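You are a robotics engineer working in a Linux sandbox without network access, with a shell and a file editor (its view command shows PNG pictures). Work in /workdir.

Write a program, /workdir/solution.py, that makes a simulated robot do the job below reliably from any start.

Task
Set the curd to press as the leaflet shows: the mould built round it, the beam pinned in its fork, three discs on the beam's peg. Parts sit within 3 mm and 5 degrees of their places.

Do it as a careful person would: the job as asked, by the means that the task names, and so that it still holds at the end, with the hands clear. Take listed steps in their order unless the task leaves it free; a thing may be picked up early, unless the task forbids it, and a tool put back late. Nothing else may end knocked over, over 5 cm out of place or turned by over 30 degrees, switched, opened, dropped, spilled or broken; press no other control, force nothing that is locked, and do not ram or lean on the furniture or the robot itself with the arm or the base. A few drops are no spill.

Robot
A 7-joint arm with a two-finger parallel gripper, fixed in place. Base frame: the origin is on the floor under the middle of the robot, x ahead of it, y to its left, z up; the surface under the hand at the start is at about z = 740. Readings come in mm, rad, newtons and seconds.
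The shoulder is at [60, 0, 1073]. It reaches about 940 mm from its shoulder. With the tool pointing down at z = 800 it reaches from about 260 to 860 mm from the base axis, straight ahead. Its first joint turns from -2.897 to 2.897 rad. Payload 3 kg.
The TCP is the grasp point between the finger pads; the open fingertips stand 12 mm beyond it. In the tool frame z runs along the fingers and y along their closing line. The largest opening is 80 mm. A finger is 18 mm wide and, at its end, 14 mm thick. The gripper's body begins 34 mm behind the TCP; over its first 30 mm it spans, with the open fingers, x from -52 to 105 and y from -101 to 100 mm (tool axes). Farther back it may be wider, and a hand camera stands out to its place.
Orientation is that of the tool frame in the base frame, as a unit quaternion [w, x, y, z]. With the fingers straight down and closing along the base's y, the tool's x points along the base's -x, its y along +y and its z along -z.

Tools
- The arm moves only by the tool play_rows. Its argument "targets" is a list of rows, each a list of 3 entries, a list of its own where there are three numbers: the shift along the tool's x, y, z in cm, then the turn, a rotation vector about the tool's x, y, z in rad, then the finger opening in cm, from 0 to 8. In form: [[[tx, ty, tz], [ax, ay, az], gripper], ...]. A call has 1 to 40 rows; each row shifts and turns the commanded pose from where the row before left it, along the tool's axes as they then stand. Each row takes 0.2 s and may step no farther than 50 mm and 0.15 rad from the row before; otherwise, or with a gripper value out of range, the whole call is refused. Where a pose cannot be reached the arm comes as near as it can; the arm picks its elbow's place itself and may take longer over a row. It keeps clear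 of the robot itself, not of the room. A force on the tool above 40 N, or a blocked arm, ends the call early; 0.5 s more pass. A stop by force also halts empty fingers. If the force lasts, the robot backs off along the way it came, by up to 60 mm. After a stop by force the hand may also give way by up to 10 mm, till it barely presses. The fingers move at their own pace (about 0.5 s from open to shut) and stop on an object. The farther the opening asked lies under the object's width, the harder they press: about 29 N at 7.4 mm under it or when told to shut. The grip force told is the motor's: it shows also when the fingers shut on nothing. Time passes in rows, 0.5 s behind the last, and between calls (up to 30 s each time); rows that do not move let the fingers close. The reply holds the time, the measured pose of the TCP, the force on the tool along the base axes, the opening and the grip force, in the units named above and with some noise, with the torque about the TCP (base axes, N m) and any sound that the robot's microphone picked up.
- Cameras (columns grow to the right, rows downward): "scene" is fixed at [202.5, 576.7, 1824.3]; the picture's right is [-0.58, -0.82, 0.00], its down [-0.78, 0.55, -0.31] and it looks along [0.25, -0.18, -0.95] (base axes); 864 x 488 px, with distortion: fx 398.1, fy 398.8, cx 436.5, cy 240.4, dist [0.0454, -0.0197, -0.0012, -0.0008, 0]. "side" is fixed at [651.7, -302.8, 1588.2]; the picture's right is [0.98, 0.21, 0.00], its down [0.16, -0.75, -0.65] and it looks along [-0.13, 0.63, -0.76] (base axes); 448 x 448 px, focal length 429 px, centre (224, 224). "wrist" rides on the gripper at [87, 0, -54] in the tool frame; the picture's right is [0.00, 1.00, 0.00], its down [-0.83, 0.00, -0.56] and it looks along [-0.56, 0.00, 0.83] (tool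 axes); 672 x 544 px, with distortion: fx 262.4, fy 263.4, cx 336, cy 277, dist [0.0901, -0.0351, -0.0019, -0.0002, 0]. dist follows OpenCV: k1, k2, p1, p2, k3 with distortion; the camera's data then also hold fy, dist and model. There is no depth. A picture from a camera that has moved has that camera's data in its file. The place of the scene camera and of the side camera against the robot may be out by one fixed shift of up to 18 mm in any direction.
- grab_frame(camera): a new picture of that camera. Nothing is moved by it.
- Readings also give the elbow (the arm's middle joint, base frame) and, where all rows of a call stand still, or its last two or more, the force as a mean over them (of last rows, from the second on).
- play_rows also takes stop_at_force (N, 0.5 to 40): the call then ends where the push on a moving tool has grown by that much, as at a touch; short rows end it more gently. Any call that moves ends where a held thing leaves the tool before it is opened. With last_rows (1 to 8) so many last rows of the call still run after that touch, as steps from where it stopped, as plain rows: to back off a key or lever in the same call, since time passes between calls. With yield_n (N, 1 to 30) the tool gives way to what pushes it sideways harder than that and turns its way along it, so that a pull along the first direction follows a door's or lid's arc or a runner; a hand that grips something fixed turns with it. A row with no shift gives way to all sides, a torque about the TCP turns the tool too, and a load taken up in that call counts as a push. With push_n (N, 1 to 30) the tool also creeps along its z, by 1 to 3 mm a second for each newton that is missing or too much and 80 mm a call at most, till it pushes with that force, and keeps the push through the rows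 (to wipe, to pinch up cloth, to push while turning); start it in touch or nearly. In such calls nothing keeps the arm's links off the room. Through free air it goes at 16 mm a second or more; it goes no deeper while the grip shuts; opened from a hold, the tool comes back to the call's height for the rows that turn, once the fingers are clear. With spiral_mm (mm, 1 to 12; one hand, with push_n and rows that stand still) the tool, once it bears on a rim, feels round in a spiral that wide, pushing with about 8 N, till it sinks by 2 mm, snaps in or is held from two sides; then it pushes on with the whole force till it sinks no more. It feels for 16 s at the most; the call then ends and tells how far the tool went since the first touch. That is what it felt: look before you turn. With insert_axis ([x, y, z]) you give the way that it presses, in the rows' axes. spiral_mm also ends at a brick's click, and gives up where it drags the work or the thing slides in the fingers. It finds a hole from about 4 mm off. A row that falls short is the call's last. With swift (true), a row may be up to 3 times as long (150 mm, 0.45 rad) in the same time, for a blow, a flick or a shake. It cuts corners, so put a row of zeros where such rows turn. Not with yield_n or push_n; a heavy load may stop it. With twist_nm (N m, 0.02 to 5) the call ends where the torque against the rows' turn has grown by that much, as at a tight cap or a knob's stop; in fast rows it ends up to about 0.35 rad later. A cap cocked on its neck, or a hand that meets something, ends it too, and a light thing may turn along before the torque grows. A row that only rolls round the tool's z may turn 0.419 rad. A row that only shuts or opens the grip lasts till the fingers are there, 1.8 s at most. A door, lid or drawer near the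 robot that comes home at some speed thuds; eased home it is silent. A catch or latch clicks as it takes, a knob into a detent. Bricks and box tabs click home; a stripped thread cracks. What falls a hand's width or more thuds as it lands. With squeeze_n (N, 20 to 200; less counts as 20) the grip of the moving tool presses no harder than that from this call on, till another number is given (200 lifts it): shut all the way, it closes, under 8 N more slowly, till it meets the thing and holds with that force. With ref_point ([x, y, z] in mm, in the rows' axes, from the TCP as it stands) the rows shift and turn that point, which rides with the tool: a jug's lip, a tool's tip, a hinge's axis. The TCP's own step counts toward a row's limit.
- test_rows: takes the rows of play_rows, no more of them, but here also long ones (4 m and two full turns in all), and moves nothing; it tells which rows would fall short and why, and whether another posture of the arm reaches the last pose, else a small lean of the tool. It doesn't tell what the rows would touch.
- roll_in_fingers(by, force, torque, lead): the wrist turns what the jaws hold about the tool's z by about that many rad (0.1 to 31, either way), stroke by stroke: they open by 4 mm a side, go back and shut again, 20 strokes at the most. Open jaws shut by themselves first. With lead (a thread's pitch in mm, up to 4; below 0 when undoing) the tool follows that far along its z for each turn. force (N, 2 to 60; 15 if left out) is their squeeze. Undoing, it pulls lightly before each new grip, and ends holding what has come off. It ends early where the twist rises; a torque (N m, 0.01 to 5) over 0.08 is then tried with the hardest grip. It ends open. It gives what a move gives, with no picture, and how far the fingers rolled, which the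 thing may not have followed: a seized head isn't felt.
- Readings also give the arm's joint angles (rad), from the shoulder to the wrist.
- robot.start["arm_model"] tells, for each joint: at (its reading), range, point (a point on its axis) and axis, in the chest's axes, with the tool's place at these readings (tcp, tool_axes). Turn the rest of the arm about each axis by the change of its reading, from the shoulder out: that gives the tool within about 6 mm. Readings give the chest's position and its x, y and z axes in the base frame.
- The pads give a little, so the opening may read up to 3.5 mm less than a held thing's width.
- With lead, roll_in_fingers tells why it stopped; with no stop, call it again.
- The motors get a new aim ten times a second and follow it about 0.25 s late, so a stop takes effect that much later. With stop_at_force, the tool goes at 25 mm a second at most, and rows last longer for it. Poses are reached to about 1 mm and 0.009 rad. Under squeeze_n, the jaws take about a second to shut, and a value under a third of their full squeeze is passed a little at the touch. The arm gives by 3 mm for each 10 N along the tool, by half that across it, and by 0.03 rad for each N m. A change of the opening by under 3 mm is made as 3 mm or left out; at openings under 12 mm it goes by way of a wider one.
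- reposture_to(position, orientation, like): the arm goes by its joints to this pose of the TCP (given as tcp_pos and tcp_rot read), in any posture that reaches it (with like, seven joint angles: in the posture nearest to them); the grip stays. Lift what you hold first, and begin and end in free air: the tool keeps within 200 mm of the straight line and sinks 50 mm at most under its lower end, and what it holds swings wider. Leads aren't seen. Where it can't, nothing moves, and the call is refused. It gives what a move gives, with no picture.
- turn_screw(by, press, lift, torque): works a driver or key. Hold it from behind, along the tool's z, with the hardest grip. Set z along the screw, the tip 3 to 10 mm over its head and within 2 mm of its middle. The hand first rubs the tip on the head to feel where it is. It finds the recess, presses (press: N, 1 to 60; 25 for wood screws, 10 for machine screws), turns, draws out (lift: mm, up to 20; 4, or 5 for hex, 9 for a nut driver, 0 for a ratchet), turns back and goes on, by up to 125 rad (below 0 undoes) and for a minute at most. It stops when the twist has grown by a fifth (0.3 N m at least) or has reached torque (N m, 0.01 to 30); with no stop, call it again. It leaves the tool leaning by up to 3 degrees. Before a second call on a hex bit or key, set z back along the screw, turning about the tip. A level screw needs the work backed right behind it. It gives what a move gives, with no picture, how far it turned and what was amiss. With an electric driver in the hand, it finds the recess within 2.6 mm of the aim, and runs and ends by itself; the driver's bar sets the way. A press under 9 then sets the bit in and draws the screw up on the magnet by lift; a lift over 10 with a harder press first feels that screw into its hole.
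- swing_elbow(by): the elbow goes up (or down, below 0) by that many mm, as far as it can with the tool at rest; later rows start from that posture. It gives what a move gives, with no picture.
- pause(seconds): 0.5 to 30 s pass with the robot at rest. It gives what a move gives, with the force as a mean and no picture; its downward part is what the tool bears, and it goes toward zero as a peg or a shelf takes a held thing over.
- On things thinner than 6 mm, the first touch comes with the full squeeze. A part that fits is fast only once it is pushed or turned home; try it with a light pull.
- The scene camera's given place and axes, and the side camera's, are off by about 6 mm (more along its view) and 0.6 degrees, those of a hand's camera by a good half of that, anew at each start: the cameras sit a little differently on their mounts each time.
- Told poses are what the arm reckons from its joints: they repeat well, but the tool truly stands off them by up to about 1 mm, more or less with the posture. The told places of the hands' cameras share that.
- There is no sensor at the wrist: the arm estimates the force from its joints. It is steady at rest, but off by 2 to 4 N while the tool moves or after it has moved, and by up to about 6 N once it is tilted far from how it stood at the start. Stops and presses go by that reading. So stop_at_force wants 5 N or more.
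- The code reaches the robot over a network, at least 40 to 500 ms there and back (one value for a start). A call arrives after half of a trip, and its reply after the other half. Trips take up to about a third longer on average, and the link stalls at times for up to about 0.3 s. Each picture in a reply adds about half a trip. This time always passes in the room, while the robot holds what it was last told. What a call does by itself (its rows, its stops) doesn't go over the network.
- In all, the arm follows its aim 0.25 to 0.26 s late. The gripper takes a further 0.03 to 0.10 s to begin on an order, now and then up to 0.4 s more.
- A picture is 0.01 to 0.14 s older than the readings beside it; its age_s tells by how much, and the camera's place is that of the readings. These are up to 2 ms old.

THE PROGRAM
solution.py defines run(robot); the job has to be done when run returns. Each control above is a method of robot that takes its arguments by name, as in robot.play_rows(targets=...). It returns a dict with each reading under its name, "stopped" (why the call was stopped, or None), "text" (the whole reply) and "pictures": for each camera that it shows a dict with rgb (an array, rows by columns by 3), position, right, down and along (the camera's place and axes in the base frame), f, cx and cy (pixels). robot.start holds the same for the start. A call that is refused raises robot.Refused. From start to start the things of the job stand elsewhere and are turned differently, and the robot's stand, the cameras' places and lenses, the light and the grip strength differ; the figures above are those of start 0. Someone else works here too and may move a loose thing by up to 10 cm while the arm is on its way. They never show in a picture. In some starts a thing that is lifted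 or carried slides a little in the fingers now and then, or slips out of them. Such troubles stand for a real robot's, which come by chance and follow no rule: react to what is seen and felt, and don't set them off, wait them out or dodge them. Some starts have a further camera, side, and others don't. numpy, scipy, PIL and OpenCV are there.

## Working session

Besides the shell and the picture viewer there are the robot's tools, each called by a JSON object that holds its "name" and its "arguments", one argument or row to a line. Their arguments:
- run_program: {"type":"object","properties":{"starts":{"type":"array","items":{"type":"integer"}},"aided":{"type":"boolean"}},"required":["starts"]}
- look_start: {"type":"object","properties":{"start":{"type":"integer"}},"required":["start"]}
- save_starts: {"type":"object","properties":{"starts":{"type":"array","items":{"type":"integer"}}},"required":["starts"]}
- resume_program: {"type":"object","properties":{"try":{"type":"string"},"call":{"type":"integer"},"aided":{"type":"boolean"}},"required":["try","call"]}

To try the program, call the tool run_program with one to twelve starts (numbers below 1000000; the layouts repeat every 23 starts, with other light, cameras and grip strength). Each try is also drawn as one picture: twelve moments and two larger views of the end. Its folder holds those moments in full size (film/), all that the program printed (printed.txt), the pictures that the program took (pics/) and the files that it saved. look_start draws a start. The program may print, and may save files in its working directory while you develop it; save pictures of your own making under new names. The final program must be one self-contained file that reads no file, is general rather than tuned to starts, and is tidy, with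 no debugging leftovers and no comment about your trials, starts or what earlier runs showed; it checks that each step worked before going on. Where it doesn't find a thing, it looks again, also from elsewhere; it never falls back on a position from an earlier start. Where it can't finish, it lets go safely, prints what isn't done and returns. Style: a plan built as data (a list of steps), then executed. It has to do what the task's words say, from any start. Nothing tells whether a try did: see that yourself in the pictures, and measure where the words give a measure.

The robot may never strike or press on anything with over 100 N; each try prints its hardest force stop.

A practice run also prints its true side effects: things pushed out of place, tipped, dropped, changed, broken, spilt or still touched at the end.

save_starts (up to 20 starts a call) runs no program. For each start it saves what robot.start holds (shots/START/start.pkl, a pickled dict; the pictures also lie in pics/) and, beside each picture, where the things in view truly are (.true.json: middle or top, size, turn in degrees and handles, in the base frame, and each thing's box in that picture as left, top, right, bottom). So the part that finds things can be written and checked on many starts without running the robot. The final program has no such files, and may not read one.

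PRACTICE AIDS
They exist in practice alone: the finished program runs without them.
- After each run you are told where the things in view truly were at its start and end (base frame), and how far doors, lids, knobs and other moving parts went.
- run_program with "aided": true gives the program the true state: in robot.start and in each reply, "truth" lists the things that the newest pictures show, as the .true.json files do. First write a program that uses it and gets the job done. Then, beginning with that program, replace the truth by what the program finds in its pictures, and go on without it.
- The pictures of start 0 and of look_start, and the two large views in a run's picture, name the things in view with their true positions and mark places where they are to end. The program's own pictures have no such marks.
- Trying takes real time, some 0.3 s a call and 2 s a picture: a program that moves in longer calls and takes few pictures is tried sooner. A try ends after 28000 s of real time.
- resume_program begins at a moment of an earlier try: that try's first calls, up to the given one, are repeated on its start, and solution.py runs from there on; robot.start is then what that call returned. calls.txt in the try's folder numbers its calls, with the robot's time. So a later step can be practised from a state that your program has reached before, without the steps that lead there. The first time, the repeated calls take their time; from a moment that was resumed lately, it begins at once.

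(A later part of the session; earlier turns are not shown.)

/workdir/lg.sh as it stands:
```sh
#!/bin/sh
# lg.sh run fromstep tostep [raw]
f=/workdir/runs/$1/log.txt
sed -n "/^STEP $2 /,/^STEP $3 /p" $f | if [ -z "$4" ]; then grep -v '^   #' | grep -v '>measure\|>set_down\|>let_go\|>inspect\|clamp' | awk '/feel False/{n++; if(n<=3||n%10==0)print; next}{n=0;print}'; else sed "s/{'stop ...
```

{"name": "run_program", "arguments": {
  "starts": [237,242,243,244,245,246,247,248,249,250,251,252],
  "aided": true
}}

```text
start 237: the program ran to its end; ended at 1123 s after 539 calls; force stops 0; side effects: none; picture: runs/033_start237/film.png
truly, at the start (base frame, mm): whey beaker middle [495.0, 243.0, 762.0], turned 44.0 degrees; drain board middle [380.0, 775.0, 752.0], turned 63.0 degrees; short mould board middle [223.0, 646.0, 779.0], turned 58.0 degrees; short mould board middle [191.0, 666.0, 779.0], turned 58.0 degrees; curd bundle middle [570.0, 371.0, 762.0], turned -119.0 degrees; long mould board middle [158.0, 686.0, 776.0], turned 58.0 degrees; long mould board middle [126.0, 706.0, 776.0], turned 58.0 degrees; pressing board middle [663.0, 469.0, 755.0], turned 146.0 degrees; pressing peg middle [559.0, 205.0, 761.0], turned 126.0 degrees; press beam middle [346.0, 396.0, 774.0], turned -53.0 degrees; hinge pin middle [654.0, 211.0, 762.0], turned -54.0 degrees; iron disc middle [550.0, 553.0, 746.0], turned -132.0 degrees; iron disc middle [776.0, 259.0, 746.0], turned 3.0 degrees; iron disc middle [624.0, 103.0, 746.0], turned -24.0 degrees; pin rest middle [635.0, 235.0, 752.0], turned -54.0 degrees
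truly, at the end (base frame, mm): whey beaker middle [398.0, 433.0, 768.0], turned 71.0 degrees; drain board middle [454.0, 490.0, 808.0], turned -45.0 degrees; short mould board middle [496.0, 464.0, 835.0], turned 45.0 degrees; short mould board middle [427.0, 533.0, 835.0], turned 45.0 degrees; curd bundle middle [461.0, 500.0, 831.0], turned -45.0 degrees; long mould board middle [484.0, 521.0, 839.0], turned 135.0 degrees; long mould board middle [439.0, 476.0, 839.0], turned 135.0 degrees; pressing board middle [462.0, 499.0, 868.0], turned 135.0 degrees; pressing peg middle [463.0, 499.0, 891.0], turned 156.0 degrees; press beam middle [452.0, 509.0, 947.0], turned -45.0 degrees; hinge pin middle [345.0, 607.0, 925.0], turned -45.0 degrees; iron disc middle [551.0, 409.0, 963.0], turned -118.0 degrees; iron disc middle [551.0, 410.0, 951.0], turned 28.0 degrees; iron disc middle [551.0, 410.0, 939.0], turned 47.0 degrees; pin rest middle [635.0, 235.0, 752.0], turned -54.0 degrees
DONE ['-1:it slipped out of the fingers', '1:slid 3/3', '10:slid 8/12', '12:it slipped out of the fingers']

start 242: the program ran to its end; ended at 1555 s after 680 calls; force stops 0; side effects: none; picture: runs/033_start242/film.png
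truly, at the start (base frame, mm): whey beaker middle [487.0, 557.0, 762.0], turned 179.0 degrees; drain board middle [245.0, 775.0, 752.0], turned 30.0 degrees; short mould board middle [108.0, 650.0, 779.0], turned 48.0 degrees; short mould board middle [80.0, 675.0, 779.0], turned 48.0 degrees; curd bundle middle [497.0, 358.0, 762.0], turned 80.0 degrees; long mould board middle [52.0, 701.0, 776.0], turned 48.0 degrees; long mould board middle [23.0, 726.0, 776.0], turned 48.0 degrees; pressing board middle [791.0, 361.0, 755.0], turned 2.0 degrees; pressing peg middle [563.0, 480.0, 761.0], turned 69.0 degrees; press beam middle [228.0, 430.0, 774.0], turned -46.0 degrees; hinge pin middle [618.0, 259.0, 762.0], turned -41.0 degrees; iron disc middle [421.0, 260.0, 746.0], turned -73.0 degrees; iron disc middle [673.0, 85.0, 746.0], turned -101.0 degrees; iron disc middle [561.0, 141.0, 746.0], turned -49.0 degrees
truly, at the end (base frame, mm): whey beaker middle [327.0, 433.0, 768.0], turned -166.0 degrees; drain board middle [385.0, 490.0, 808.0], turned -45.0 degrees; short mould board middle [359.0, 533.0, 835.0], turned 45.0 degrees; short mould board middle [428.0, 463.0, 835.0], turned 45.0 degrees; curd bundle middle [393.0, 498.0, 831.0], turned 135.0 degrees; long mould board middle [416.0, 521.0, 839.0], turned 135.0 degrees; long mould board middle [370.0, 475.0, 839.0], turned -45.0 degrees; pressing board middle [392.0, 498.0, 868.0], turned 135.0 degrees; pressing peg middle [393.0, 497.0, 891.0], turned 85.0 degrees; press beam middle [382.0, 509.0, 947.0], turned -45.0 degrees; hinge pin middle [274.0, 607.0, 925.0], turned -45.0 degrees; iron disc middle [482.0, 411.0, 963.0], turned -58.0 degrees; iron disc middle [482.0, 411.0, 939.0],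 turned -116.0 degrees; iron disc middle [482.0, 411.0, 951.0], turned -20.0 degrees; pin rest middle [594.0, 278.0, 752.0], turned -41.0 degrees
DONE ['1:DROP', '1:it slipped out of the fingers', '6:it slipped out of the fingers', '6:there is no way to grip the long board', '9:DROP', '9:it slipped out of the fingers']

start 243: the program ran to its end; ended at 2175 s after 818 calls; force stops 0; side effects: none; picture: runs/033_start243/film.png
truly, at the start (base frame, mm): whey beaker middle [547.0, 462.0, 762.0], turned -28.0 degrees; drain board middle [355.0, 685.0, 752.0], turned -38.0 degrees; short mould board middle [230.0, 560.0, 779.0], turned 78.0 degrees; short mould board middle [193.0, 568.0, 779.0], turned 78.0 degrees; curd bundle middle [587.0, 224.0, 762.0], turned -63.0 degrees; long mould board middle [156.0, 576.0, 776.0], turned 78.0 degrees; long mould board middle [119.0, 584.0, 776.0], turned 78.0 degrees; pressing board middle [820.0, 120.0, 755.0], turned -79.0 degrees; pressing peg middle [495.0, 190.0, 761.0], turned -57.0 degrees; press beam middle [293.0, 278.0, 774.0], turned -43.0 degrees; hinge pin middle [688.0, 85.0, 762.0], turned -38.0 degrees; iron disc middle [686.0, 327.0, 746.0], turned 95.0 degrees; iron disc middle [744.0, -42.0, 746.0], turned -157.0 degrees; iron disc middle [613.0, -17.0, 746.0], turned 76.0 degrees
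truly, at the end (base frame, mm): whey beaker middle [398.0, 291.0, 768.0], turned 2.0 degrees; drain board middle [456.0, 349.0, 808.0], turned -45.0 degrees; short mould board middle [430.0, 392.0, 835.0], turned 45.0 degrees; short mould board middle [499.0, 322.0, 835.0], turned 45.0 degrees; curd bundle middle [465.0, 356.0, 831.0], turned 135.0 degrees; long mould board middle [487.0, 380.0, 839.0], turned -45.0 degrees; long mould board middle [442.0, 334.0, 839.0], turned -45.0 degrees; pressing board middle [464.0, 356.0, 868.0], turned -45.0 degrees; pressing peg middle [463.0, 356.0, 891.0], turned -11.0 degrees; press beam middle [428.0, 97.0, 777.0], turned -83.0 degrees; hinge pin middle [688.0, 85.0, 762.0], turned -38.0 degrees; iron disc middle [686.0, 327.0, 746.0], turned 95.0 degrees; iron disc middle [744.0, -42.0, 746.0], turned -157.0 degrees; iron disc middle [613.0, -17.0, 746.0], turned 76.0 degrees; leaflet middle [760.0, 518.0, 873.0], turned -41.0 degrees; pin rest middle [663.0, 102.0, 752.0], turned -38.0 degrees
STOPPED 9 the beam is not to be seen ['1:DROP', '1:it slipped out of the fingers', '5:slid 3/0', '8:it slipped out of the fingers', '8:it slipped out of the fingers', '9:DROP', '9:it slipped out of the fingers', '9:reposture', '9:reposture', '9:reposture', '9:the beam is not where it was', '9:the beam is not to be seen']

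start 244: the program ran to its end; ended at 1502 s after 705 calls; force stops 0; side effects: none; picture: runs/033_start244/film.png
truly, at the start (base frame, mm): whey beaker middle [681.0, 313.0, 762.0], turned 73.0 degrees; drain board middle [419.0, 729.0, 752.0], turned 154.0 degrees; short mould board middle [298.0, 546.0, 779.0], turned 56.0 degrees; short mould board middle [266.0, 567.0, 779.0], turned 56.0 degrees; curd bundle middle [702.0, 417.0, 762.0], turned 152.0 degrees; long mould board middle [235.0, 588.0, 776.0], turned 56.0 degrees; long mould board middle [203.0, 609.0, 776.0], turned 56.0 degrees; pressing board middle [665.0, 43.0, 755.0], turned 137.0 degrees; pressing peg middle [651.0, 567.0, 761.0], turned 105.0 degrees; press beam middle [390.0, 318.0, 774.0], turned -49.0 degrees; hinge pin middle [786.0, 175.0, 762.0], turned -73.0 degrees; iron disc middle [582.0, 256.0, 746.0], turned 19.0 degrees; iron disc middle [525.0, 150.0, 746.0], turned -32.0 degrees; iron disc middle [816.0, 71.0, 746.0], turned 77.0 degrees
truly, at the end (base frame, mm): whey beaker middle [468.0, 362.0, 768.0], turned 119.0 degrees; drain board middle [526.0, 419.0, 808.0], turned -45.0 degrees; short mould board middle [569.0, 392.0, 835.0], turned 45.0 degrees; short mould board middle [499.0, 461.0, 835.0], turned -135.0 degrees; curd bundle middle [534.0, 425.0, 831.0], turned 135.0 degrees; long mould board middle [556.0, 449.0, 839.0], turned -45.0 degrees; long mould board middle [511.0, 404.0, 839.0], turned -45.0 degrees; pressing board middle [534.0, 426.0, 868.0], turned 135.0 degrees; pressing peg middle [535.0, 426.0, 891.0], turned 59.0 degrees; press beam middle [524.0, 439.0, 947.0], turned -45.0 degrees; hinge pin middle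 [416.0, 536.0, 925.0], turned -45.0 degrees; iron disc middle [624.0, 340.0, 951.0], turned -11.0 degrees; iron disc middle [623.0, 340.0, 939.0], turned 44.0 degrees; iron disc middle [623.0, 339.0, 963.0], turned 107.0 degrees; pin rest middle [776.0, 203.0, 752.0], turned -73.0 degrees
DONE ['1:DROP', '1:it slipped out of the fingers', '1:slid 3/0', '6:slid 3/4', '9:DROP', '9:it slipped out of the fingers', '9:unbuilt beam', '11:slid 2/4']

start 245: the program ran to its end; ended at 1214 s after 547 calls; force stops 0; side effects: none; picture: runs/033_start245/film.png
truly, at the start (base frame, mm): whey beaker middle [630.0, 240.0, 762.0], turned 79.0 degrees; drain board middle [688.0, 426.0, 752.0], turned 148.0 degrees; short mould board middle [363.0, 506.0, 779.0], turned -14.0 degrees; short mould board middle [372.0, 543.0, 779.0], turned -14.0 degrees; curd bundle middle [525.0, -83.0, 762.0], turned -159.0 degrees; long mould board middle [382.0, 580.0, 776.0], turned -14.0 degrees; long mould board middle [391.0, 617.0, 776.0], turned -14.0 degrees; pressing board middle [456.0, -223.0, 755.0], turned -56.0 degrees; pressing peg middle [590.0, 75.0, 761.0], turned 134.0 degrees; press beam middle [306.0, 238.0, 774.0], turned -93.0 degrees; hinge pin middle [419.0, -125.0, 762.0], turned -92.0 degrees; iron disc middle [312.0, 5.0, 746.0], turned -104.0 degrees; iron disc middle [518.0, 70.0, 746.0], turned -103.0 degrees; iron disc middle [329.0, -176.0, 746.0], turned 62.0 degrees; board rack middle [377.0, 562.0, 750.0], turned -14.0 degrees
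truly, at the end (base frame, mm): whey beaker middle [386.0, 225.0, 768.0], turned 80.0 degrees; drain board middle [469.0, 226.0, 808.0], turned -90.0 degrees; short mould board middle [481.0, 177.0, 835.0], turned 0.0 degrees; short mould board middle [480.0, 275.0, 835.0], turned 0.0 degrees; curd bundle middle [481.0, 225.0, 831.0], turned -90.0 degrees; long mould board middle [512.0, 226.0, 839.0], turned 90.0 degrees; long mould board middle [448.0, 226.0, 839.0], turned 90.0 degrees; pressing board middle [480.0, 226.0, 868.0], turned -90.0 degrees; pressing peg middle [480.0, 226.0, 891.0], turned 164.0 degrees; press beam middle [479.0, 239.0, 947.0], turned -90.0 degrees; hinge pin middle [473.0, 385.0, 925.0], turned -90.0 degrees; iron disc middle [480.0, 100.0, 963.0], turned -89.0 degrees; iron disc middle [480.0, 99.0, 951.0], turned -44.0 degrees; iron disc middle [480.0, 100.0, 939.0], turned 106.0 degrees; pin rest middle [419.0, -95.0, 752.0], turned -92.0 degrees; leaflet middle [831.0, 85.0, 873.0], turned -80.0 degrees
DONE ['2:DROP', '2:it slipped out of the fingers', '9:DROP', '9:it slipped out of the fingers', '10:slid 0/3']

start 246: the program ran to its end; ended at 2879 s after 999 calls; force stops 0; side effects: none; picture: runs/033_start246/film.png
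truly, at the start (base frame, mm): whey beaker middle [547.0, 224.0, 762.0], turned 50.0 degrees; drain board middle [399.0, 743.0, 752.0], turned -89.0 degrees; short mould board middle [243.0, 591.0, 779.0], turned 44.0 degrees; short mould board middle [216.0, 618.0, 779.0], turned 44.0 degrees; curd bundle middle [641.0, 510.0, 762.0], turned -95.0 degrees; long mould board middle [190.0, 646.0, 776.0], turned 44.0 degrees; long mould board middle [163.0, 673.0, 776.0], turned 44.0 degrees; pressing board middle [809.0, 318.0, 755.0], turned -56.0 degrees; pressing peg middle [574.0, 333.0, 751.0], turned -138.0 degrees; press beam middle [352.0, 371.0, 774.0], turned -42.0 degrees; hinge pin middle [749.0, 182.0, 762.0], turned -55.0 degrees; iron disc middle [687.0, 318.0, 746.0], turned -21.0 degrees; iron disc middle [708.0, 66.0, 746.0], turned -136.0 degrees; iron disc middle [601.0, 83.0, 746.0], turned -66.0 degrees
truly, at the end (base frame, mm): whey beaker middle [433.0, 398.0, 768.0], turned -7.0 degrees; drain board middle [490.0, 456.0, 808.0], turned -45.0 degrees; short mould board middle [533.0, 429.0, 836.0], turned 45.0 degrees; short mould board middle [463.0, 499.0, 835.0], turned -135.0 degrees; curd bundle middle [498.0, 465.0, 831.0], turned -45.0 degrees; long mould board middle [521.0, 487.0, 839.0], turned 135.0 degrees; long mould board middle [475.0, 441.0, 839.0], turned 135.0 degrees; pressing board middle [498.0, 462.0, 868.0], turned -45.0 degrees; pressing peg middle [498.0, 462.0, 891.0], turned 154.0 degrees; press beam middle [505.0, 213.0, 778.0], turned -106.0 degrees; hinge pin middle [749.0, 182.0, 762.0], turned -55.0 degrees; iron disc middle [687.0, 318.0, 746.0], turned -21.0 degrees; iron disc middle [708.0, 66.0,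 746.0], turned -136.0 degrees; iron disc middle [601.0, 83.0, 746.0], turned -66.0 degrees; pin rest middle [730.0, 205.0, 752.0], turned -55.0 degrees
STOPPED 9 the beam is not to be seen ['0:it slipped out of the fingers', '0:it slipped out of the fingers', '0:the beaker is not where it was', '1:DROP', '1:it slipped out of the fingers', '6:it slipped out of the fingers', '7:slid 1/4', '8:the pressing peg is not where it was', '9:DROP', '9:it slipped out of the fingers', '9:the beam is not to be seen', '9:it slipped out of the fingers']

start 247: the program ran to its end; ended at 1221 s after 576 calls; force stops 0; side effects: none; picture: runs/033_start247/film.png
truly, at the start (base frame, mm): whey beaker middle [573.0, 405.0, 762.0], turned 112.0 degrees; drain board middle [648.0, 596.0, 752.0], turned -105.0 degrees; short mould board middle [359.0, 640.0, 779.0], turned -17.0 degrees; short mould board middle [370.0, 676.0, 779.0], turned -17.0 degrees; curd bundle middle [561.0, 132.0, 762.0], turned 13.0 degrees; long mould board middle [381.0, 712.0, 776.0], turned -17.0 degrees; long mould board middle [392.0, 749.0, 776.0], turned -17.0 degrees; pressing board middle [435.0, 187.0, 755.0], turned 15.0 degrees; pressing peg middle [329.0, 138.0, 761.0], turned 110.0 degrees; press beam middle [299.0, 350.0, 774.0], turned -86.0 degrees; hinge pin middle [544.0, -39.0, 762.0], turned -110.0 degrees; iron disc middle [580.0, 267.0, 746.0], turned 133.0 degrees; iron disc middle [471.0, -144.0, 746.0], turned 128.0 degrees; iron disc middle [333.0, -44.0, 746.0], turned 164.0 degrees
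truly, at the end (base frame, mm): whey beaker middle [387.0, 326.0, 768.0], turned 127.0 degrees; drain board middle [469.0, 324.0, 808.0], turned -90.0 degrees; short mould board middle [481.0, 374.0, 835.0], turned 0.0 degrees; short mould board middle [481.0, 276.0, 835.0], turned 0.0 degrees; curd bundle middle [481.0, 324.0, 831.0], turned 90.0 degrees; long mould board middle [449.0, 325.0, 839.0], turned -90.0 degrees; long mould board middle [513.0, 324.0, 839.0], turned 90.0 degrees; pressing board middle [482.0, 324.0, 868.0], turned -90.0 degrees; pressing peg middle [482.0, 324.0, 891.0], turned 155.0 degrees; press beam middle [480.0, 340.0, 947.0], turned -90.0 degrees; hinge pin middle [473.0, 485.0, 925.0], turned -90.0 degrees; iron disc middle [481.0, 200.0, 939.0], turned -168.0 degrees; iron disc middle [481.0, 201.0, 951.0], turned 173.0 degrees; iron disc middle [480.0, 200.0, 963.0], turned -151.0 degrees; leaflet middle [730.0, 174.0, 873.0], turned -90.0 degrees; pin rest middle [552.0, -11.0, 752.0], turned -110.0 degrees
DONE ['5:DROP', '5:it slipped out of the fingers', '5:slid 3/0', '9:DROP', '9:it slipped out of the fingers']

start 248: the program ran to its end; ended at 1265 s after 519 calls; force stops 0; side effects: none; picture: runs/033_start248/film.png
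truly, at the start (base frame, mm): whey beaker middle [563.0, 599.0, 762.0], turned -165.0 degrees; drain board middle [320.0, 759.0, 752.0], turned -52.0 degrees; short mould board middle [200.0, 643.0, 779.0], turned 50.0 degrees; short mould board middle [171.0, 667.0, 779.0], turned 50.0 degrees; curd bundle middle [581.0, 366.0, 762.0], turned 11.0 degrees; long mould board middle [141.0, 691.0, 776.0], turned 50.0 degrees; long mould board middle [112.0, 715.0, 776.0], turned 50.0 degrees; pressing board middle [749.0, 114.0, 755.0], turned -176.0 degrees; pressing peg middle [802.0, 336.0, 761.0], turned -149.0 degrees; press beam middle [340.0, 409.0, 774.0], turned -48.0 degrees; hinge pin middle [660.0, 236.0, 762.0], turned -27.0 degrees; iron disc middle [469.0, 248.0, 746.0], turned -42.0 degrees; iron disc middle [544.0, 196.0, 746.0], turned -47.0 degrees; iron disc middle [605.0, 117.0, 746.0], turned -37.0 degrees
truly, at the end (base frame, mm): whey beaker middle [398.0, 432.0, 768.0], turned 166.0 degrees; drain board middle [456.0, 491.0, 808.0], turned -45.0 degrees; short mould board middle [498.0, 464.0, 835.0], turned 45.0 degrees; short mould board middle [429.0, 533.0, 835.0], turned 45.0 degrees; curd bundle middle [463.0, 499.0, 831.0], turned 135.0 degrees; long mould board middle [486.0, 521.0, 839.0], turned 135.0 degrees; long mould board middle [441.0, 476.0, 839.0], turned 135.0 degrees; pressing board middle [464.0, 498.0, 868.0], turned 135.0 degrees; pressing peg middle [464.0, 498.0, 891.0], turned -135.0 degrees; press beam middle [453.0, 510.0, 947.0], turned -45.0 degrees; hinge pin middle [345.0, 607.0, 925.0], turned -45.0 degrees; iron disc middle [553.0, 411.0, 963.0], turned -54.0 degrees; iron disc middle [553.0, 411.0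, 951.0], turned -16.0 degrees; iron disc middle [553.0, 411.0, 939.0], turned -67.0 degrees; pin rest middle [632.0, 248.0, 752.0], turned -27.0 degrees; leaflet middle [687.0, 701.0, 873.0], turned -43.0 degrees
DONE ['2:slid 3/3', '7:slid 1/6', '8:slid 2/2', '9:DROP', '9:it slipped out of the fingers', '11:DROP', '11:it slipped out of the fingers']

start 249: the program ran to its end; ended at 1301 s after 619 calls; force stops 0; side effects: none; picture: runs/033_start249/film.png
truly, at the start (base frame, mm): whey beaker middle [691.0, 212.0, 762.0], turned -98.0 degrees; drain board middle [703.0, 504.0, 752.0], turned -15.0 degrees; short mould board middle [479.0, 481.0, 779.0], turned 1.0 degrees; short mould board middle [478.0, 519.0, 779.0], turned 1.0 degrees; curd bundle middle [675.0, 32.0, 762.0], turned 88.0 degrees; long mould board middle [478.0, 557.0, 776.0], turned 1.0 degrees; long mould board middle [477.0, 595.0, 776.0], turned 1.0 degrees; pressing board middle [638.0, -145.0, 755.0], turned 139.0 degrees; pressing peg middle [383.0, -248.0, 761.0], turned 34.0 degrees; press beam middle [359.0, 168.0, 774.0], turned -91.0 degrees; hinge pin middle [515.0, -142.0, 762.0], turned -102.0 degrees; iron disc middle [432.0, 17.0, 746.0], turned 102.0 degrees; iron disc middle [471.0, -287.0, 746.0], turned 78.0 degrees; iron disc middle [381.0, -85.0, 746.0], turned 146.0 degrees
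truly, at the end (base frame, mm): whey beaker middle [437.0, 175.0, 768.0], turned -83.0 degrees; drain board middle [519.0, 175.0, 808.0], turned -90.0 degrees; short mould board middle [530.0, 225.0, 835.0], turned 0.0 degrees; short mould board middle [530.0, 127.0, 835.0], turned 0.0 degrees; curd bundle middle [530.0, 176.0, 831.0], turned 90.0 degrees; long mould board middle [562.0, 175.0, 839.0], turned 90.0 degrees; long mould board middle [499.0, 176.0, 839.0], turned 90.0 degrees; pressing board middle [530.0, 176.0, 868.0], turned 90.0 degrees; pressing peg middle [530.0, 176.0, 891.0], turned 93.0 degrees; press beam middle [530.0, 190.0, 947.0], turned -90.0 degrees; hinge pin middle [523.0, 335.0, 925.0], turned -90.0 degrees; iron disc middle [531.0, 51.0, 963.0], turned 103.0 degrees; iron disc middle [531.0, 50.0, 951.0], turned 158.0 degrees; iron disc middle [531.0, 50.0, 939.0], turned -129.0 degrees; pin rest middle [520.0, -112.0, 752.0], turned -102.0 degrees; leaflet middle [868.0, 56.0, 873.0], turned -93.0 degrees
DONE ['5:slid 4/0', '9:DROP', '9:it slipped out of the fingers', '10:DROP', '10:it slipped out of the fingers', '11:it slipped out of the fingers', '11:it slipped out of the fingers']

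start 250: the program ran to its end; ended at 1196 s after 605 calls; force stops 0; side effects: none; picture: runs/033_start250/film.png
truly, at the start (base frame, mm): whey beaker middle [570.0, 341.0, 762.0], turned 131.0 degrees; drain board middle [326.0, 786.0, 752.0], turned 43.0 degrees; short mould board middle [175.0, 604.0, 779.0], turned 45.0 degrees; short mould board middle [148.0, 630.0, 779.0], turned 45.0 degrees; curd bundle middle [775.0, 375.0, 762.0], turned -27.0 degrees; long mould board middle [121.0, 657.0, 776.0], turned 45.0 degrees; long mould board middle [94.0, 684.0, 776.0], turned 45.0 degrees; pressing board middle [647.0, 434.0, 755.0], turned -134.0 degrees; pressing peg middle [641.0, 534.0, 761.0], turned 77.0 degrees; press beam middle [276.0, 420.0, 774.0], turned -46.0 degrees; hinge pin middle [648.0, 238.0, 762.0], turned -84.0 degrees; iron disc middle [497.0, 287.0, 746.0], turned -143.0 degrees; iron disc middle [697.0, 94.0, 746.0], turned -150.0 degrees; iron disc middle [584.0, 142.0, 746.0], turned 171.0 degrees
truly, at the end (base frame, mm): whey beaker middle [397.0, 433.0, 768.0], turned 165.0 degrees; drain board middle [455.0, 491.0, 808.0], turned -45.0 degrees; short mould board middle [498.0, 465.0, 835.0], turned 45.0 degrees; short mould board middle [428.0, 534.0, 835.0], turned -135.0 degrees; curd bundle middle [462.0, 500.0, 831.0], turned 135.0 degrees; long mould board middle [485.0, 522.0, 839.0], turned 135.0 degrees; long mould board middle [440.0, 477.0, 839.0], turned 135.0 degrees; pressing board middle [463.0, 499.0, 868.0], turned -45.0 degrees; pressing peg middle [463.0, 499.0, 891.0], turned 61.0 degrees; press beam middle [453.0, 509.0, 947.0], turned -45.0 degrees; hinge pin middle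 [345.0, 607.0, 925.0], turned -45.0 degrees; iron disc middle [552.0, 410.0, 963.0], turned -128.0 degrees; iron disc middle [553.0, 411.0, 951.0], turned -150.0 degrees; iron disc middle [553.0, 410.0, 939.0], turned -114.0 degrees; pin rest middle [644.0, 267.0, 752.0], turned -84.0 degrees
DONE ['9:DROP', '9:it slipped out of the fingers', '9:slid 9/0', '12:DROP', '12:it slipped out of the fingers']

start 251: the program ran to its end; ended at 1241 s after 559 calls; force stops 0; side effects: none; picture: runs/033_start251/film.png
truly, at the start (base frame, mm): whey beaker middle [560.0, 593.0, 762.0], turned 57.0 degrees; drain board middle [263.0, 817.0, 752.0], turned -71.0 degrees; short mould board middle [100.0, 712.0, 779.0], turned 56.0 degrees; short mould board middle [69.0, 734.0, 779.0], turned 56.0 degrees; curd bundle middle [456.0, 674.0, 762.0], turned 67.0 degrees; long mould board middle [38.0, 755.0, 776.0], turned 56.0 degrees; long mould board middle [6.0, 777.0, 776.0], turned 56.0 degrees; pressing board middle [698.0, 298.0, 755.0], turned 72.0 degrees; pressing peg middle [531.0, 516.0, 761.0], turned 81.0 degrees; press beam middle [225.0, 510.0, 774.0], turned -40.0 degrees; hinge pin middle [593.0, 240.0, 762.0], turned -33.0 degrees; iron disc middle [648.0, 166.0, 746.0], turned -31.0 degrees; iron disc middle [619.0, 474.0, 746.0], turned 152.0 degrees; iron disc middle [444.0, 373.0, 746.0], turned -25.0 degrees
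truly, at the end (base frame, mm): whey beaker middle [327.0, 503.0, 768.0], turned 57.0 degrees; drain board middle [385.0, 561.0, 808.0], turned -45.0 degrees; short mould board middle [427.0, 535.0, 835.0], turned 45.0 degrees; short mould board middle [357.0, 603.0, 835.0], turned 45.0 degrees; curd bundle middle [392.0, 569.0, 831.0], turned 135.0 degrees; long mould board middle [415.0, 592.0, 839.0], turned 135.0 degrees; long mould board middle [370.0, 546.0, 839.0], turned 136.0 degrees; pressing board middle [392.0, 569.0, 868.0], turned 136.0 degrees; pressing peg middle [392.0, 569.0, 891.0], turned 126.0 degrees; press beam middle [382.0, 580.0, 947.0], turned -45.0 degrees; hinge pin middle [274.0, 677.0, 925.0], turned -45.0 degrees; iron disc middle [481.0, 481.0, 939.0], turned 44.0 degrees; iron disc middle [481.0, 481.0, 963.0], turned -73.0 degrees; iron disc middle [481.0, 481.0, 951.0], turned -25.0 degrees; pin rest middle [567.0, 256.0, 752.0], turned -33.0 degrees; leaflet middle [740.0, 697.0, 873.0], turned -39.0 degrees
DONE ['7:DROP', '7:it slipped out of the fingers', '9:DROP', '9:it slipped out of the fingers']

start 252: the program ran to its end; ended at 1464 s after 667 calls; force stops 0; side effects: none; picture: runs/033_start252/film.png
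truly, at the start (base frame, mm): whey beaker middle [683.0, 196.0, 762.0], turned -118.0 degrees; drain board middle [266.0, 849.0, 752.0], turned -132.0 degrees; short mould board middle [256.0, 601.0, 779.0], turned 40.0 degrees; short mould board middle [231.0, 630.0, 779.0], turned 40.0 degrees; curd bundle middle [595.0, 350.0, 762.0], turned -98.0 degrees; long mould board middle [207.0, 660.0, 776.0], turned 40.0 degrees; long mould board middle [183.0, 689.0, 776.0], turned 40.0 degrees; pressing board middle [691.0, 486.0, 755.0], turned -13.0 degrees; pressing peg middle [492.0, 253.0, 761.0], turned 173.0 degrees; press beam middle [350.0, 337.0, 774.0], turned -44.0 degrees; hinge pin middle [765.0, 262.0, 762.0], turned -43.0 degrees; iron disc middle [584.0, 598.0, 746.0], turned 46.0 degrees; iron disc middle [542.0, 190.0, 746.0], turned 174.0 degrees; iron disc middle [618.0, 135.0, 746.0], turned -79.0 degrees; board rack middle [219.0, 645.0, 750.0], turned 40.0 degrees
truly, at the end (base frame, mm): whey beaker middle [432.0, 397.0, 768.0], turned -88.0 degrees; drain board middle [490.0, 455.0, 808.0], turned -45.0 degrees; short mould board middle [532.0, 428.0, 835.0], turned 45.0 degrees; short mould board middle [463.0, 497.0, 835.0], turned 45.0 degrees; curd bundle middle [498.0, 463.0, 831.0], turned 135.0 degrees; long mould board middle [520.0, 485.0, 839.0], turned 135.0 degrees; long mould board middle [474.0, 440.0, 839.0], turned 135.0 degrees; pressing board middle [497.0, 462.0, 868.0], turned -46.0 degrees; pressing peg middle [497.0, 462.0, 891.0], turned -172.0 degrees; press beam middle [488.0, 474.0, 947.0], turned -45.0 degrees; hinge pin middle [380.0, 572.0, 925.0], turned -45.0 degrees; iron disc middle [586.0, 375.0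, 963.0], turned -166.0 degrees; iron disc middle [586.0, 374.0, 951.0], turned 168.0 degrees; iron disc middle [587.0, 375.0, 939.0], turned -6.0 degrees; pin rest middle [742.0, 281.0, 752.0], turned -43.0 degrees; leaflet middle [825.0, 625.0, 873.0], turned -46.0 degrees
DONE ['1:slid 5/6', '4:DROP', '4:it slipped out of the fingers', '7:slid 0/4', '9:DROP', '9:it slipped out of the fingers']
```

```bash
cd /workdir; for s in 243 246; do echo == $s; ./lg.sh 033_start$s 9 10 | grep -v "check_hand\|feel\|>fallen\|>find\|reposture" | cut -c1-170 | head -48; done
```

```text
== 243
STEP 9 beam into the fork after call 404
 direct cost 0.4 grip [-85.     0.    17.21] lean 8 open 26.0
 >take beam 
 <measure [292.4 278.2 739.8 yaw -42.6 tilt 0.1] ev 1.00
 <measure [292.6 278.1 739.7 yaw -42.6 tilt 0.1] ev 0.98
    TRUTH press beam [292.0, 278.0, 869.0] -42.0 0
 DROP beam [229.5 336.0 876.0 yaw 140.0 tilt 8.1]
 TROUBLE it slipped out of the fingers
 >recover
    TRUTH press beam [267.0, 252.0, 748.0] -46.0 90
 <fallen 0.89 [292.2 276.3 747.9 yaw -46.0 tilt 90.0]
 <find True [292.2 276.3 747.9 yaw -46.0 tilt 90.0]
 >follow_lever 
 <follow_lever []
 <inspect built True
 direct none
 >detour beam 
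 <detour beam cost 5.7 grip [90.    9.89 10.9 ] lean -25 open 31.8 [376.9 845.0 748.0 yaw -90.0 tilt 90.0]
 >take beam 
 <measure [291.8 276.4 747.8 yaw -45.9 tilt 90.0] ev 0.85
 <measure [291.8 276.4 747.8 yaw -45.9 tilt 90.0] ev 0.45
    TRUTH press beam [268.0, 251.0, 843.0] -46.0 90
    TRUTH press beam [267.0, 251.0, 863.0] -46.0 90
    TRUTH press beam [343.0, 846.0, 844.0] -90.0 90
    TRUTH press beam [343.0, 844.0, 764.0] -90.0 90
 direct none
 >detour beam 
 <detour beam cost 7.5 grip [140.     8.11  45.8 ] lean -21 open 20.0 [523.3 80.0 740.0 yaw -120.0 tilt 0.0]
 >take beam 
    TRUTH press beam [342.0, 845.0, 748.0] -90.0 90
 <measure [376.9 844.5 748.1 yaw -89.9 tilt 89.9] ev 0.84
 <measure [376.8 844.4 747.9 yaw -90.0 tilt 89.9] ev 0.70
    TRUTH press beam [343.0, 838.0, 797.0] -90.0 89
    TRUTH press beam [343.0, 834.0, 807.0] -90.0 90
    TRUTH press beam [437.0, 98.0, 872.0] -83.0 3
    TRUTH press beam [436.0, 98.0, 793.0] -83.0 4
 direct cost 0.7 grip [-85.   0.  22.] lean 0 open 26.0
 >take beam 
    TRUTH press beam [428.0, 97.0, 777.0] -83.0 8
 TROUBLE the beam is not where it was
 >recover
 <fallen 0.26 [430.4 107.0 753.8 yaw 98.0 tilt 0.0]
 <fallen 0.31 [434.2 99.2 750.0 yaw 98.2 tilt 5.5]
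 <find False [462.9 355.0 870.0 yaw 134.9 tilt 0.0]
 >follow_lever 
 <follow_lever []
 <inspect built True
 TROUBLE the beam is not to be seen
== 246
STEP 9 beam into the fork after call 569
 direct cost 0.1 grip [-85.   0.  16.] lean 0 open 26.0
 >take beam 
 <measure [352.6 371.0 740.2 yaw -41.8 tilt 0.1] ev 1.00
 <measure [352.5 371.0 740.2 yaw -41.8 tilt 0.0] ev 0.98
 DROP beam [289.1 427.7 851.0 yaw 180.0 tilt 0.1]
 TROUBLE it slipped out of the fingers
 >recover
    TRUTH press beam [322.0, 338.0, 748.0] -43.0 90
 <fallen 0.36 [330.4 347.3 748.0 yaw 137.2 tilt 90.0]
 <fallen 0.42 [345.1 363.1 748.0 yaw 137.3 tilt 90.0]
 <find False [497.1 462.1 870.0 yaw 135.2 tilt 0.1]
 >follow_lever 
 <follow_lever []
 <inspect built True
 TROUBLE the beam is not to be seen
 >recover
 <fallen 0.84 [345.0 363.4 748.2 yaw -42.6 tilt 89.2]
 <find True [345.0 363.4 748.2 yaw -42.6 tilt 89.2]
 >follow_lever 
 <follow_lever []
 <inspect built True
 direct none
 >detour beam 
 <detour beam cost 3.1 grip [-30.     8.21  10.9 ] lean -8 open 31.8 [78.9 750.7 748.0 yaw -120.0 tilt 90.0]
 >take beam 
 <measure [345.0 363.9 748.3 yaw -42.6 tilt 89.2] ev 0.98
 <measure [345.0 363.8 748.4 yaw -42.6 tilt 89.2] ev 0.99
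 TROUBLE it slipped out of the fingers
 >recover
 <fallen 0.35 [329.7 347.9 748.0 yaw 137.1 tilt 90.0]
 <fallen 0.42 [344.6 363.8 748.1 yaw 137.1 tilt 90.0]
 <find False [497.1 462.1 870.0 yaw 135.2 tilt 0.1]
 >follow_lever 
 <follow_lever []
 <inspect built True
 TROUBLE the beam is not to be seen
 >recover
 <fallen 0.36 [343.3 363.5 762.2 yaw -40.1 tilt 73.0]
 <fallen 0.42 [344.6 364.0 748.0 yaw 137.1 tilt 90.0]
 <find False [497.1 462.1 870.0 yaw 135.2 tilt 0.1]
 >follow_lever 
 <follow_lever []
 <inspect built True
 TROUBLE the beam is not to be seen
 >recover
 <fallen 0.34 [329.6 348.0 747.9 yaw 137.1 tilt 90.0]
 <fallen 0.42 [344.6 363.9 748.0 yaw 137.1 tilt 90.0]
```

```bash
cd /workdir; for s in 242 244 245 247 248 249 250 251 252; do echo == $s; ./lg.sh 033_start$s 9 10 | grep  "DROP\|<fallen\|<detour\|TRUTH press beam\|TROUBLE" | cut -c1-150 | head -8; done
```

```text
== 242
 DROP beam [168.6 490.6 851.3 yaw 180.0 tilt 0.1]
 TROUBLE it slipped out of the fingers
    TRUTH press beam [226.0, 429.0, 775.0] -47.0 0
 <fallen 0.89 [225.2 428.9 740.1 yaw -46.9 tilt 0.0]
    TRUTH press beam [225.0, 429.0, 869.0] -47.0 0
    TRUTH press beam [382.0, 509.0, 1008.0] -45.0 1
    TRUTH press beam [382.0, 509.0, 988.0] -45.0 1
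    TRUTH press beam [382.0, 509.0, 948.0] -45.0 0
== 244
 DROP beam [330.7 380.7 831.5 yaw 0.0 tilt 0.0]
 TROUBLE it slipped out of the fingers
 <fallen 0.84 [386.4 316.1 741.0 yaw -48.1 tilt 0.0]
    TRUTH press beam [387.0, 316.0, 870.0] -48.0 0
    TRUTH press beam [522.0, 437.0, 1010.0] -45.0 0
    TRUTH press beam [521.0, 438.0, 990.0] -45.0 0
    TRUTH press beam [521.0, 439.0, 948.0] -45.0 0
    TRUTH press beam [519.0, 437.0, 997.0] -45.0 0
== 245
    TRUTH press beam [306.0, 238.0, 869.0] -93.0 0
 DROP beam [310.4 336.7 968.7 yaw 85.2 tilt 7.8]
 TROUBLE it slipped out of the fingers
    TRUTH press beam [308.0, 243.0, 775.0] -93.0 0
 <fallen 0.80 [307.6 242.6 740.1 yaw -92.6 tilt 0.0]
    TRUTH press beam [308.0, 243.0, 869.0] -92.0 0
    TRUTH press beam [479.0, 240.0, 1009.0] -90.0 0
    TRUTH press beam [480.0, 240.0, 989.0] -90.0 0
== 247
 DROP beam [292.4 437.7 812.6 yaw 90.0 tilt 0.2]
 TROUBLE it slipped out of the fingers
 <fallen 0.87 [299.7 350.0 740.5 yaw -85.6 tilt 0.0]
    TRUTH press beam [299.0, 351.0, 870.0] -86.0 0
    TRUTH press beam [481.0, 340.0, 1008.0] -90.0 0
    TRUTH press beam [480.0, 340.0, 988.0] -90.0 0
    TRUTH press beam [480.0, 341.0, 948.0] -90.0 0
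== 248
    TRUTH press beam [340.0, 409.0, 870.0] -48.0 0
 DROP beam [314.4 524.0 1000.4 yaw 180.0 tilt 0.1]
 TROUBLE it slipped out of the fingers
    TRUTH press beam [280.0, 420.0, 775.0] -50.0 0
 <fallen 0.84 [280.5 420.4 740.0 yaw -50.1 tilt 0.5]
    TRUTH press beam [280.0, 420.0, 869.0] -50.0 0
    TRUTH press beam [453.0, 509.0, 1009.0] -45.0 1
    TRUTH press beam [453.0, 509.0, 989.0] -45.0 0
== 249
 DROP beam [361.6 254.2 852.2 yaw 90.0 tilt 8.1]
 TROUBLE it slipped out of the fingers
 <fallen 0.86 [361.3 169.6 740.1 yaw -91.1 tilt 0.0]
    TRUTH press beam [360.0, 169.0, 870.0] -91.0 0
    TRUTH press beam [530.0, 189.0, 1007.0] -90.0 1
    TRUTH press beam [530.0, 190.0, 988.0] -90.0 0
    TRUTH press beam [530.0, 190.0, 948.0] -90.0 0
== 250
    TRUTH press beam [276.0, 419.0, 870.0] -46.0 0
 DROP beam [216.4 480.1 920.7 yaw -67.4 tilt 0.4]
 TROUBLE it slipped out of the fingers
    TRUTH press beam [274.0, 415.0, 775.0] -42.0 0
 <fallen 0.82 [273.4 414.3 739.9 yaw -41.8 tilt 0.0]
    TRUTH press beam [274.0, 414.0, 860.0] -42.0 0
    TRUTH press beam [453.0, 510.0, 1009.0] -45.0 0
    TRUTH press beam [453.0, 510.0, 989.0] -45.0 0
== 251
 DROP beam [161.3 565.0 850.6 yaw 0.0 tilt 0.1]
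 TROUBLE it slipped out of the fingers
 <fallen 0.86 [225.1 510.4 740.3 yaw -40.5 tilt 0.1]
    TRUTH press beam [224.0, 511.0, 869.0] -40.0 0
    TRUTH press beam [382.0, 580.0, 1009.0] -45.0 0
    TRUTH press beam [381.0, 580.0, 989.0] -45.0 0
    TRUTH press beam [382.0, 579.0, 948.0] -45.0 0
== 252
    TRUTH press beam [350.0, 337.0, 869.0] -44.0 0
 DROP beam [288.0 396.9 850.7 yaw 0.0 tilt 0.1]
 TROUBLE it slipped out of the fingers
 <fallen 0.83 [349.0 336.9 740.2 yaw -44.4 tilt 0.0]
    TRUTH press beam [348.0, 336.0, 869.0] -44.0 0
    TRUTH press beam [488.0, 473.0, 1009.0] -45.0 0
    TRUTH press beam [487.0, 474.0, 989.0] -45.0 0
    TRUTH press beam [487.0, 475.0, 948.0] -45.0 0
```

```bash
cd /workdir; for s in 243 246; do echo == $s; ./lg.sh 033_start$s 9 10 raw | grep "picture\|<fallen\|TRUTH press beam\|<detour\|TROUBLE" | sed 's/ *#[0-9]* picture /p/' | tr '\n' ' ' | sed 's/<fallen/\n<fallen/g; s/  */ /g' | cut -c1-420 | head -22; done
```

```text
== 243
p126 p127 p128 TRUTH press beam [292.0, 278.0, 869.0] -42.0 0 TROUBLE it slipped out of the fingers p129 TRUTH press beam [267.0, 252.0, 748.0] -46.0 90 p130 p131 p132 p133 p134 
<fallen 0.89 [292.2 276.3 747.9 yaw -46.0 tilt 90.0] p135 p136 p137 <detour beam cost 5.7 grip [90. 9.89 10.9 ] lean -25 open 31.8 [376.9 845.0 748.0 yaw -90.0 tilt 90.0] p138 p139 p140 TRUTH press beam [268.0, 251.0, 843.0] -46.0 90 p141 TRUTH press beam [267.0, 251.0, 863.0] -46.0 90 p142 TRUTH press beam [343.0, 846.0, 844.0] -90.0 90 p143 TRUTH press beam [343.0, 844.0, 764.0] -90.0 90 <detour beam cost 7.5 grip 
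<fallen 0.26 [430.4 107.0 753.8 yaw 98.0 tilt 0.0] p157 p158 p159 p160 p161 p162 p163 p164 p165 p166 p167 p168 p169 p170 
<fallen 0.31 [434.2 99.2 750.0 yaw 98.2 tilt 5.5] p171 p172 p173 TROUBLE the beam is not to be seen p174 p175 p176 p177 p178 p179 
<fallen 0.33 [432.3 97.5 746.2 yaw -82.6 tilt 5.9] p180 p181 p182 p183 p184 p185 p186 p187 p188 p189 p190 p191 p192 p193 
<fallen 0.33 [433.9 99.3 749.2 yaw 98.1 tilt 5.6] p194 p195 p196 TROUBLE the beam is not to be seen p197 p198 p199 p200 p201 p202 
<fallen 0.26 [430.8 103.5 753.8 yaw 97.9 tilt 0.0] p203 p204 p205 p206 p207 p208 p209 p210 p211 p212 p213 p214 p215 p216 
<fallen 0.34 [433.7 99.5 752.0 yaw -81.2 tilt 0.1] p217 p218 p219 TROUBLE the beam is not to be seen p220 p221 p222 p223 p224 p225 
<fallen 0.30 [432.4 96.8 746.2 yaw -82.6 tilt 6.2] p226 p227 p228 p229 p230 p231 p232 p233 p234 p235 p236 p237 p238 p239 
<fallen 0.34 [433.6 99.5 747.8 yaw 97.9 tilt 6.1] p240 p241 p242 TROUBLE the beam is not to be seen p243 p244 p245 p246 p247 p248 
<fallen 0.27 [430.7 103.5 753.8 yaw 97.9 tilt 0.0] p249 p250 p251 p252 p253 p254 p255 p256 p257 p258 p259 p260 p261 p262 
<fallen 0.37 [432.1 108.4 747.6 yaw 97.9 tilt 6.3] p263 p264 p265 TROUBLE the beam is not to be seen p266 p267 p268 p269 p270 p271 
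<fallen 0.29 [432.7 99.4 753.8 yaw -81.8 tilt 0.0] p272 p273 p274 p275 p276 p277 p278 p279 p280 p281 p282 p283 p284 p285 
<fallen 0.34 [433.6 99.3 748.3 yaw 97.9 tilt 6.0] p286 p287 p288 TROUBLE the beam is not to be seen 
== 246
p191 p192 TROUBLE it slipped out of the fingers p193 TRUTH press beam [322.0, 338.0, 748.0] -43.0 90 p194 p195 p196 p197 p198 
<fallen 0.36 [330.4 347.3 748.0 yaw 137.2 tilt 90.0] p199 p200 p201 p202 p203 p204 p205 p206 p207 p208 p209 p210 p211 p212 
<fallen 0.42 [345.1 363.1 748.0 yaw 137.3 tilt 90.0] p213 p214 p215 TROUBLE the beam is not to be seen p216 p217 p218 p219 p220 p221 
<fallen 0.84 [345.0 363.4 748.2 yaw -42.6 tilt 89.2] p222 p223 p224 <detour beam cost 3.1 grip [-30. 8.21 10.9 ] lean -8 open 31.8 [78.9 750.7 748.0 yaw -120.0 tilt 90.0] p225 p226 TROUBLE it slipped out of the fingers p227 p228 p229 p230 p231 p232 
<fallen 0.35 [329.7 347.9 748.0 yaw 137.1 tilt 90.0] p233 p234 p235 p236 p237 p238 p239 p240 p241 p242 p243 p244 p245 p246 
<fallen 0.42 [344.6 363.8 748.1 yaw 137.1 tilt 90.0] p247 p248 p249 TROUBLE the beam is not to be seen p250 p251 p252 p253 p254 p255 
<fallen 0.36 [343.3 363.5 762.2 yaw -40.1 tilt 73.0] p256 p257 p258 p259 p260 p261 p262 p263 p264 p265 p266 p267 p268 p269 
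<fallen 0.42 [344.6 364.0 748.0 yaw 137.1 tilt 90.0] p270 p271 p272 TROUBLE the beam is not to be seen p273 p274 p275 p276 p277 p278 
<fallen 0.34 [329.6 348.0 747.9 yaw 137.1 tilt 90.0] p279 p280 p281 p282 p283 p284 p285 p286 p287 p288 p289 p290 p291 p292 
<fallen 0.42 [344.6 363.9 748.0 yaw 137.1 tilt 90.0] p293 p294 p295 TROUBLE the beam is not to be seen p296 p297 p298 p299 p300 p301 
<fallen 0.35 [329.6 348.0 748.0 yaw 137.1 tilt 90.0] p302 p303 p304 p305 p306 p307 p308 p309 p310 p311 p312 p313 p314 p315 
<fallen 0.43 [344.5 364.0 748.1 yaw 137.1 tilt 90.0] p316 p317 p318 TROUBLE the beam is not to be seen p319 p320 p321 p322 p323 p324 
<fallen 0.41 [329.5 348.1 747.8 yaw -42.9 tilt 89.8] p325 p326 p327 p328 p329 p330 p331 p332 p333 p334 p335 p336 p337 p338 
<fallen 0.41 [344.5 363.9 748.0 yaw 137.1 tilt 90.0] p339 p340 p341 TROUBLE the beam is not to be seen p342 p343 p344 p345 p346 p347 
<fallen 0.79 [344.4 364.1 748.1 yaw -42.8 tilt 90.0] p348 p349 p350 <detour beam cost 3.0 grip [-30. 8.21 10.9 ] lean -8 open 31.8 [78.9 750.7 748.0 yaw -120.0 tilt 90.0] p351 p352 p353 TRUTH press beam [321.0, 339.0, 842.0] -42.0 90 p354 TRUTH press beam [50.0, 769.0, 844.0] -120.0 90 p355 TRUTH press beam [49.0, 768.0, 765.0] -120.0 90 <detour beam cost 10.7 grip [140. 8.54 45.8 ] lean 49 open 20.0 [544.8 197.5 740
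```

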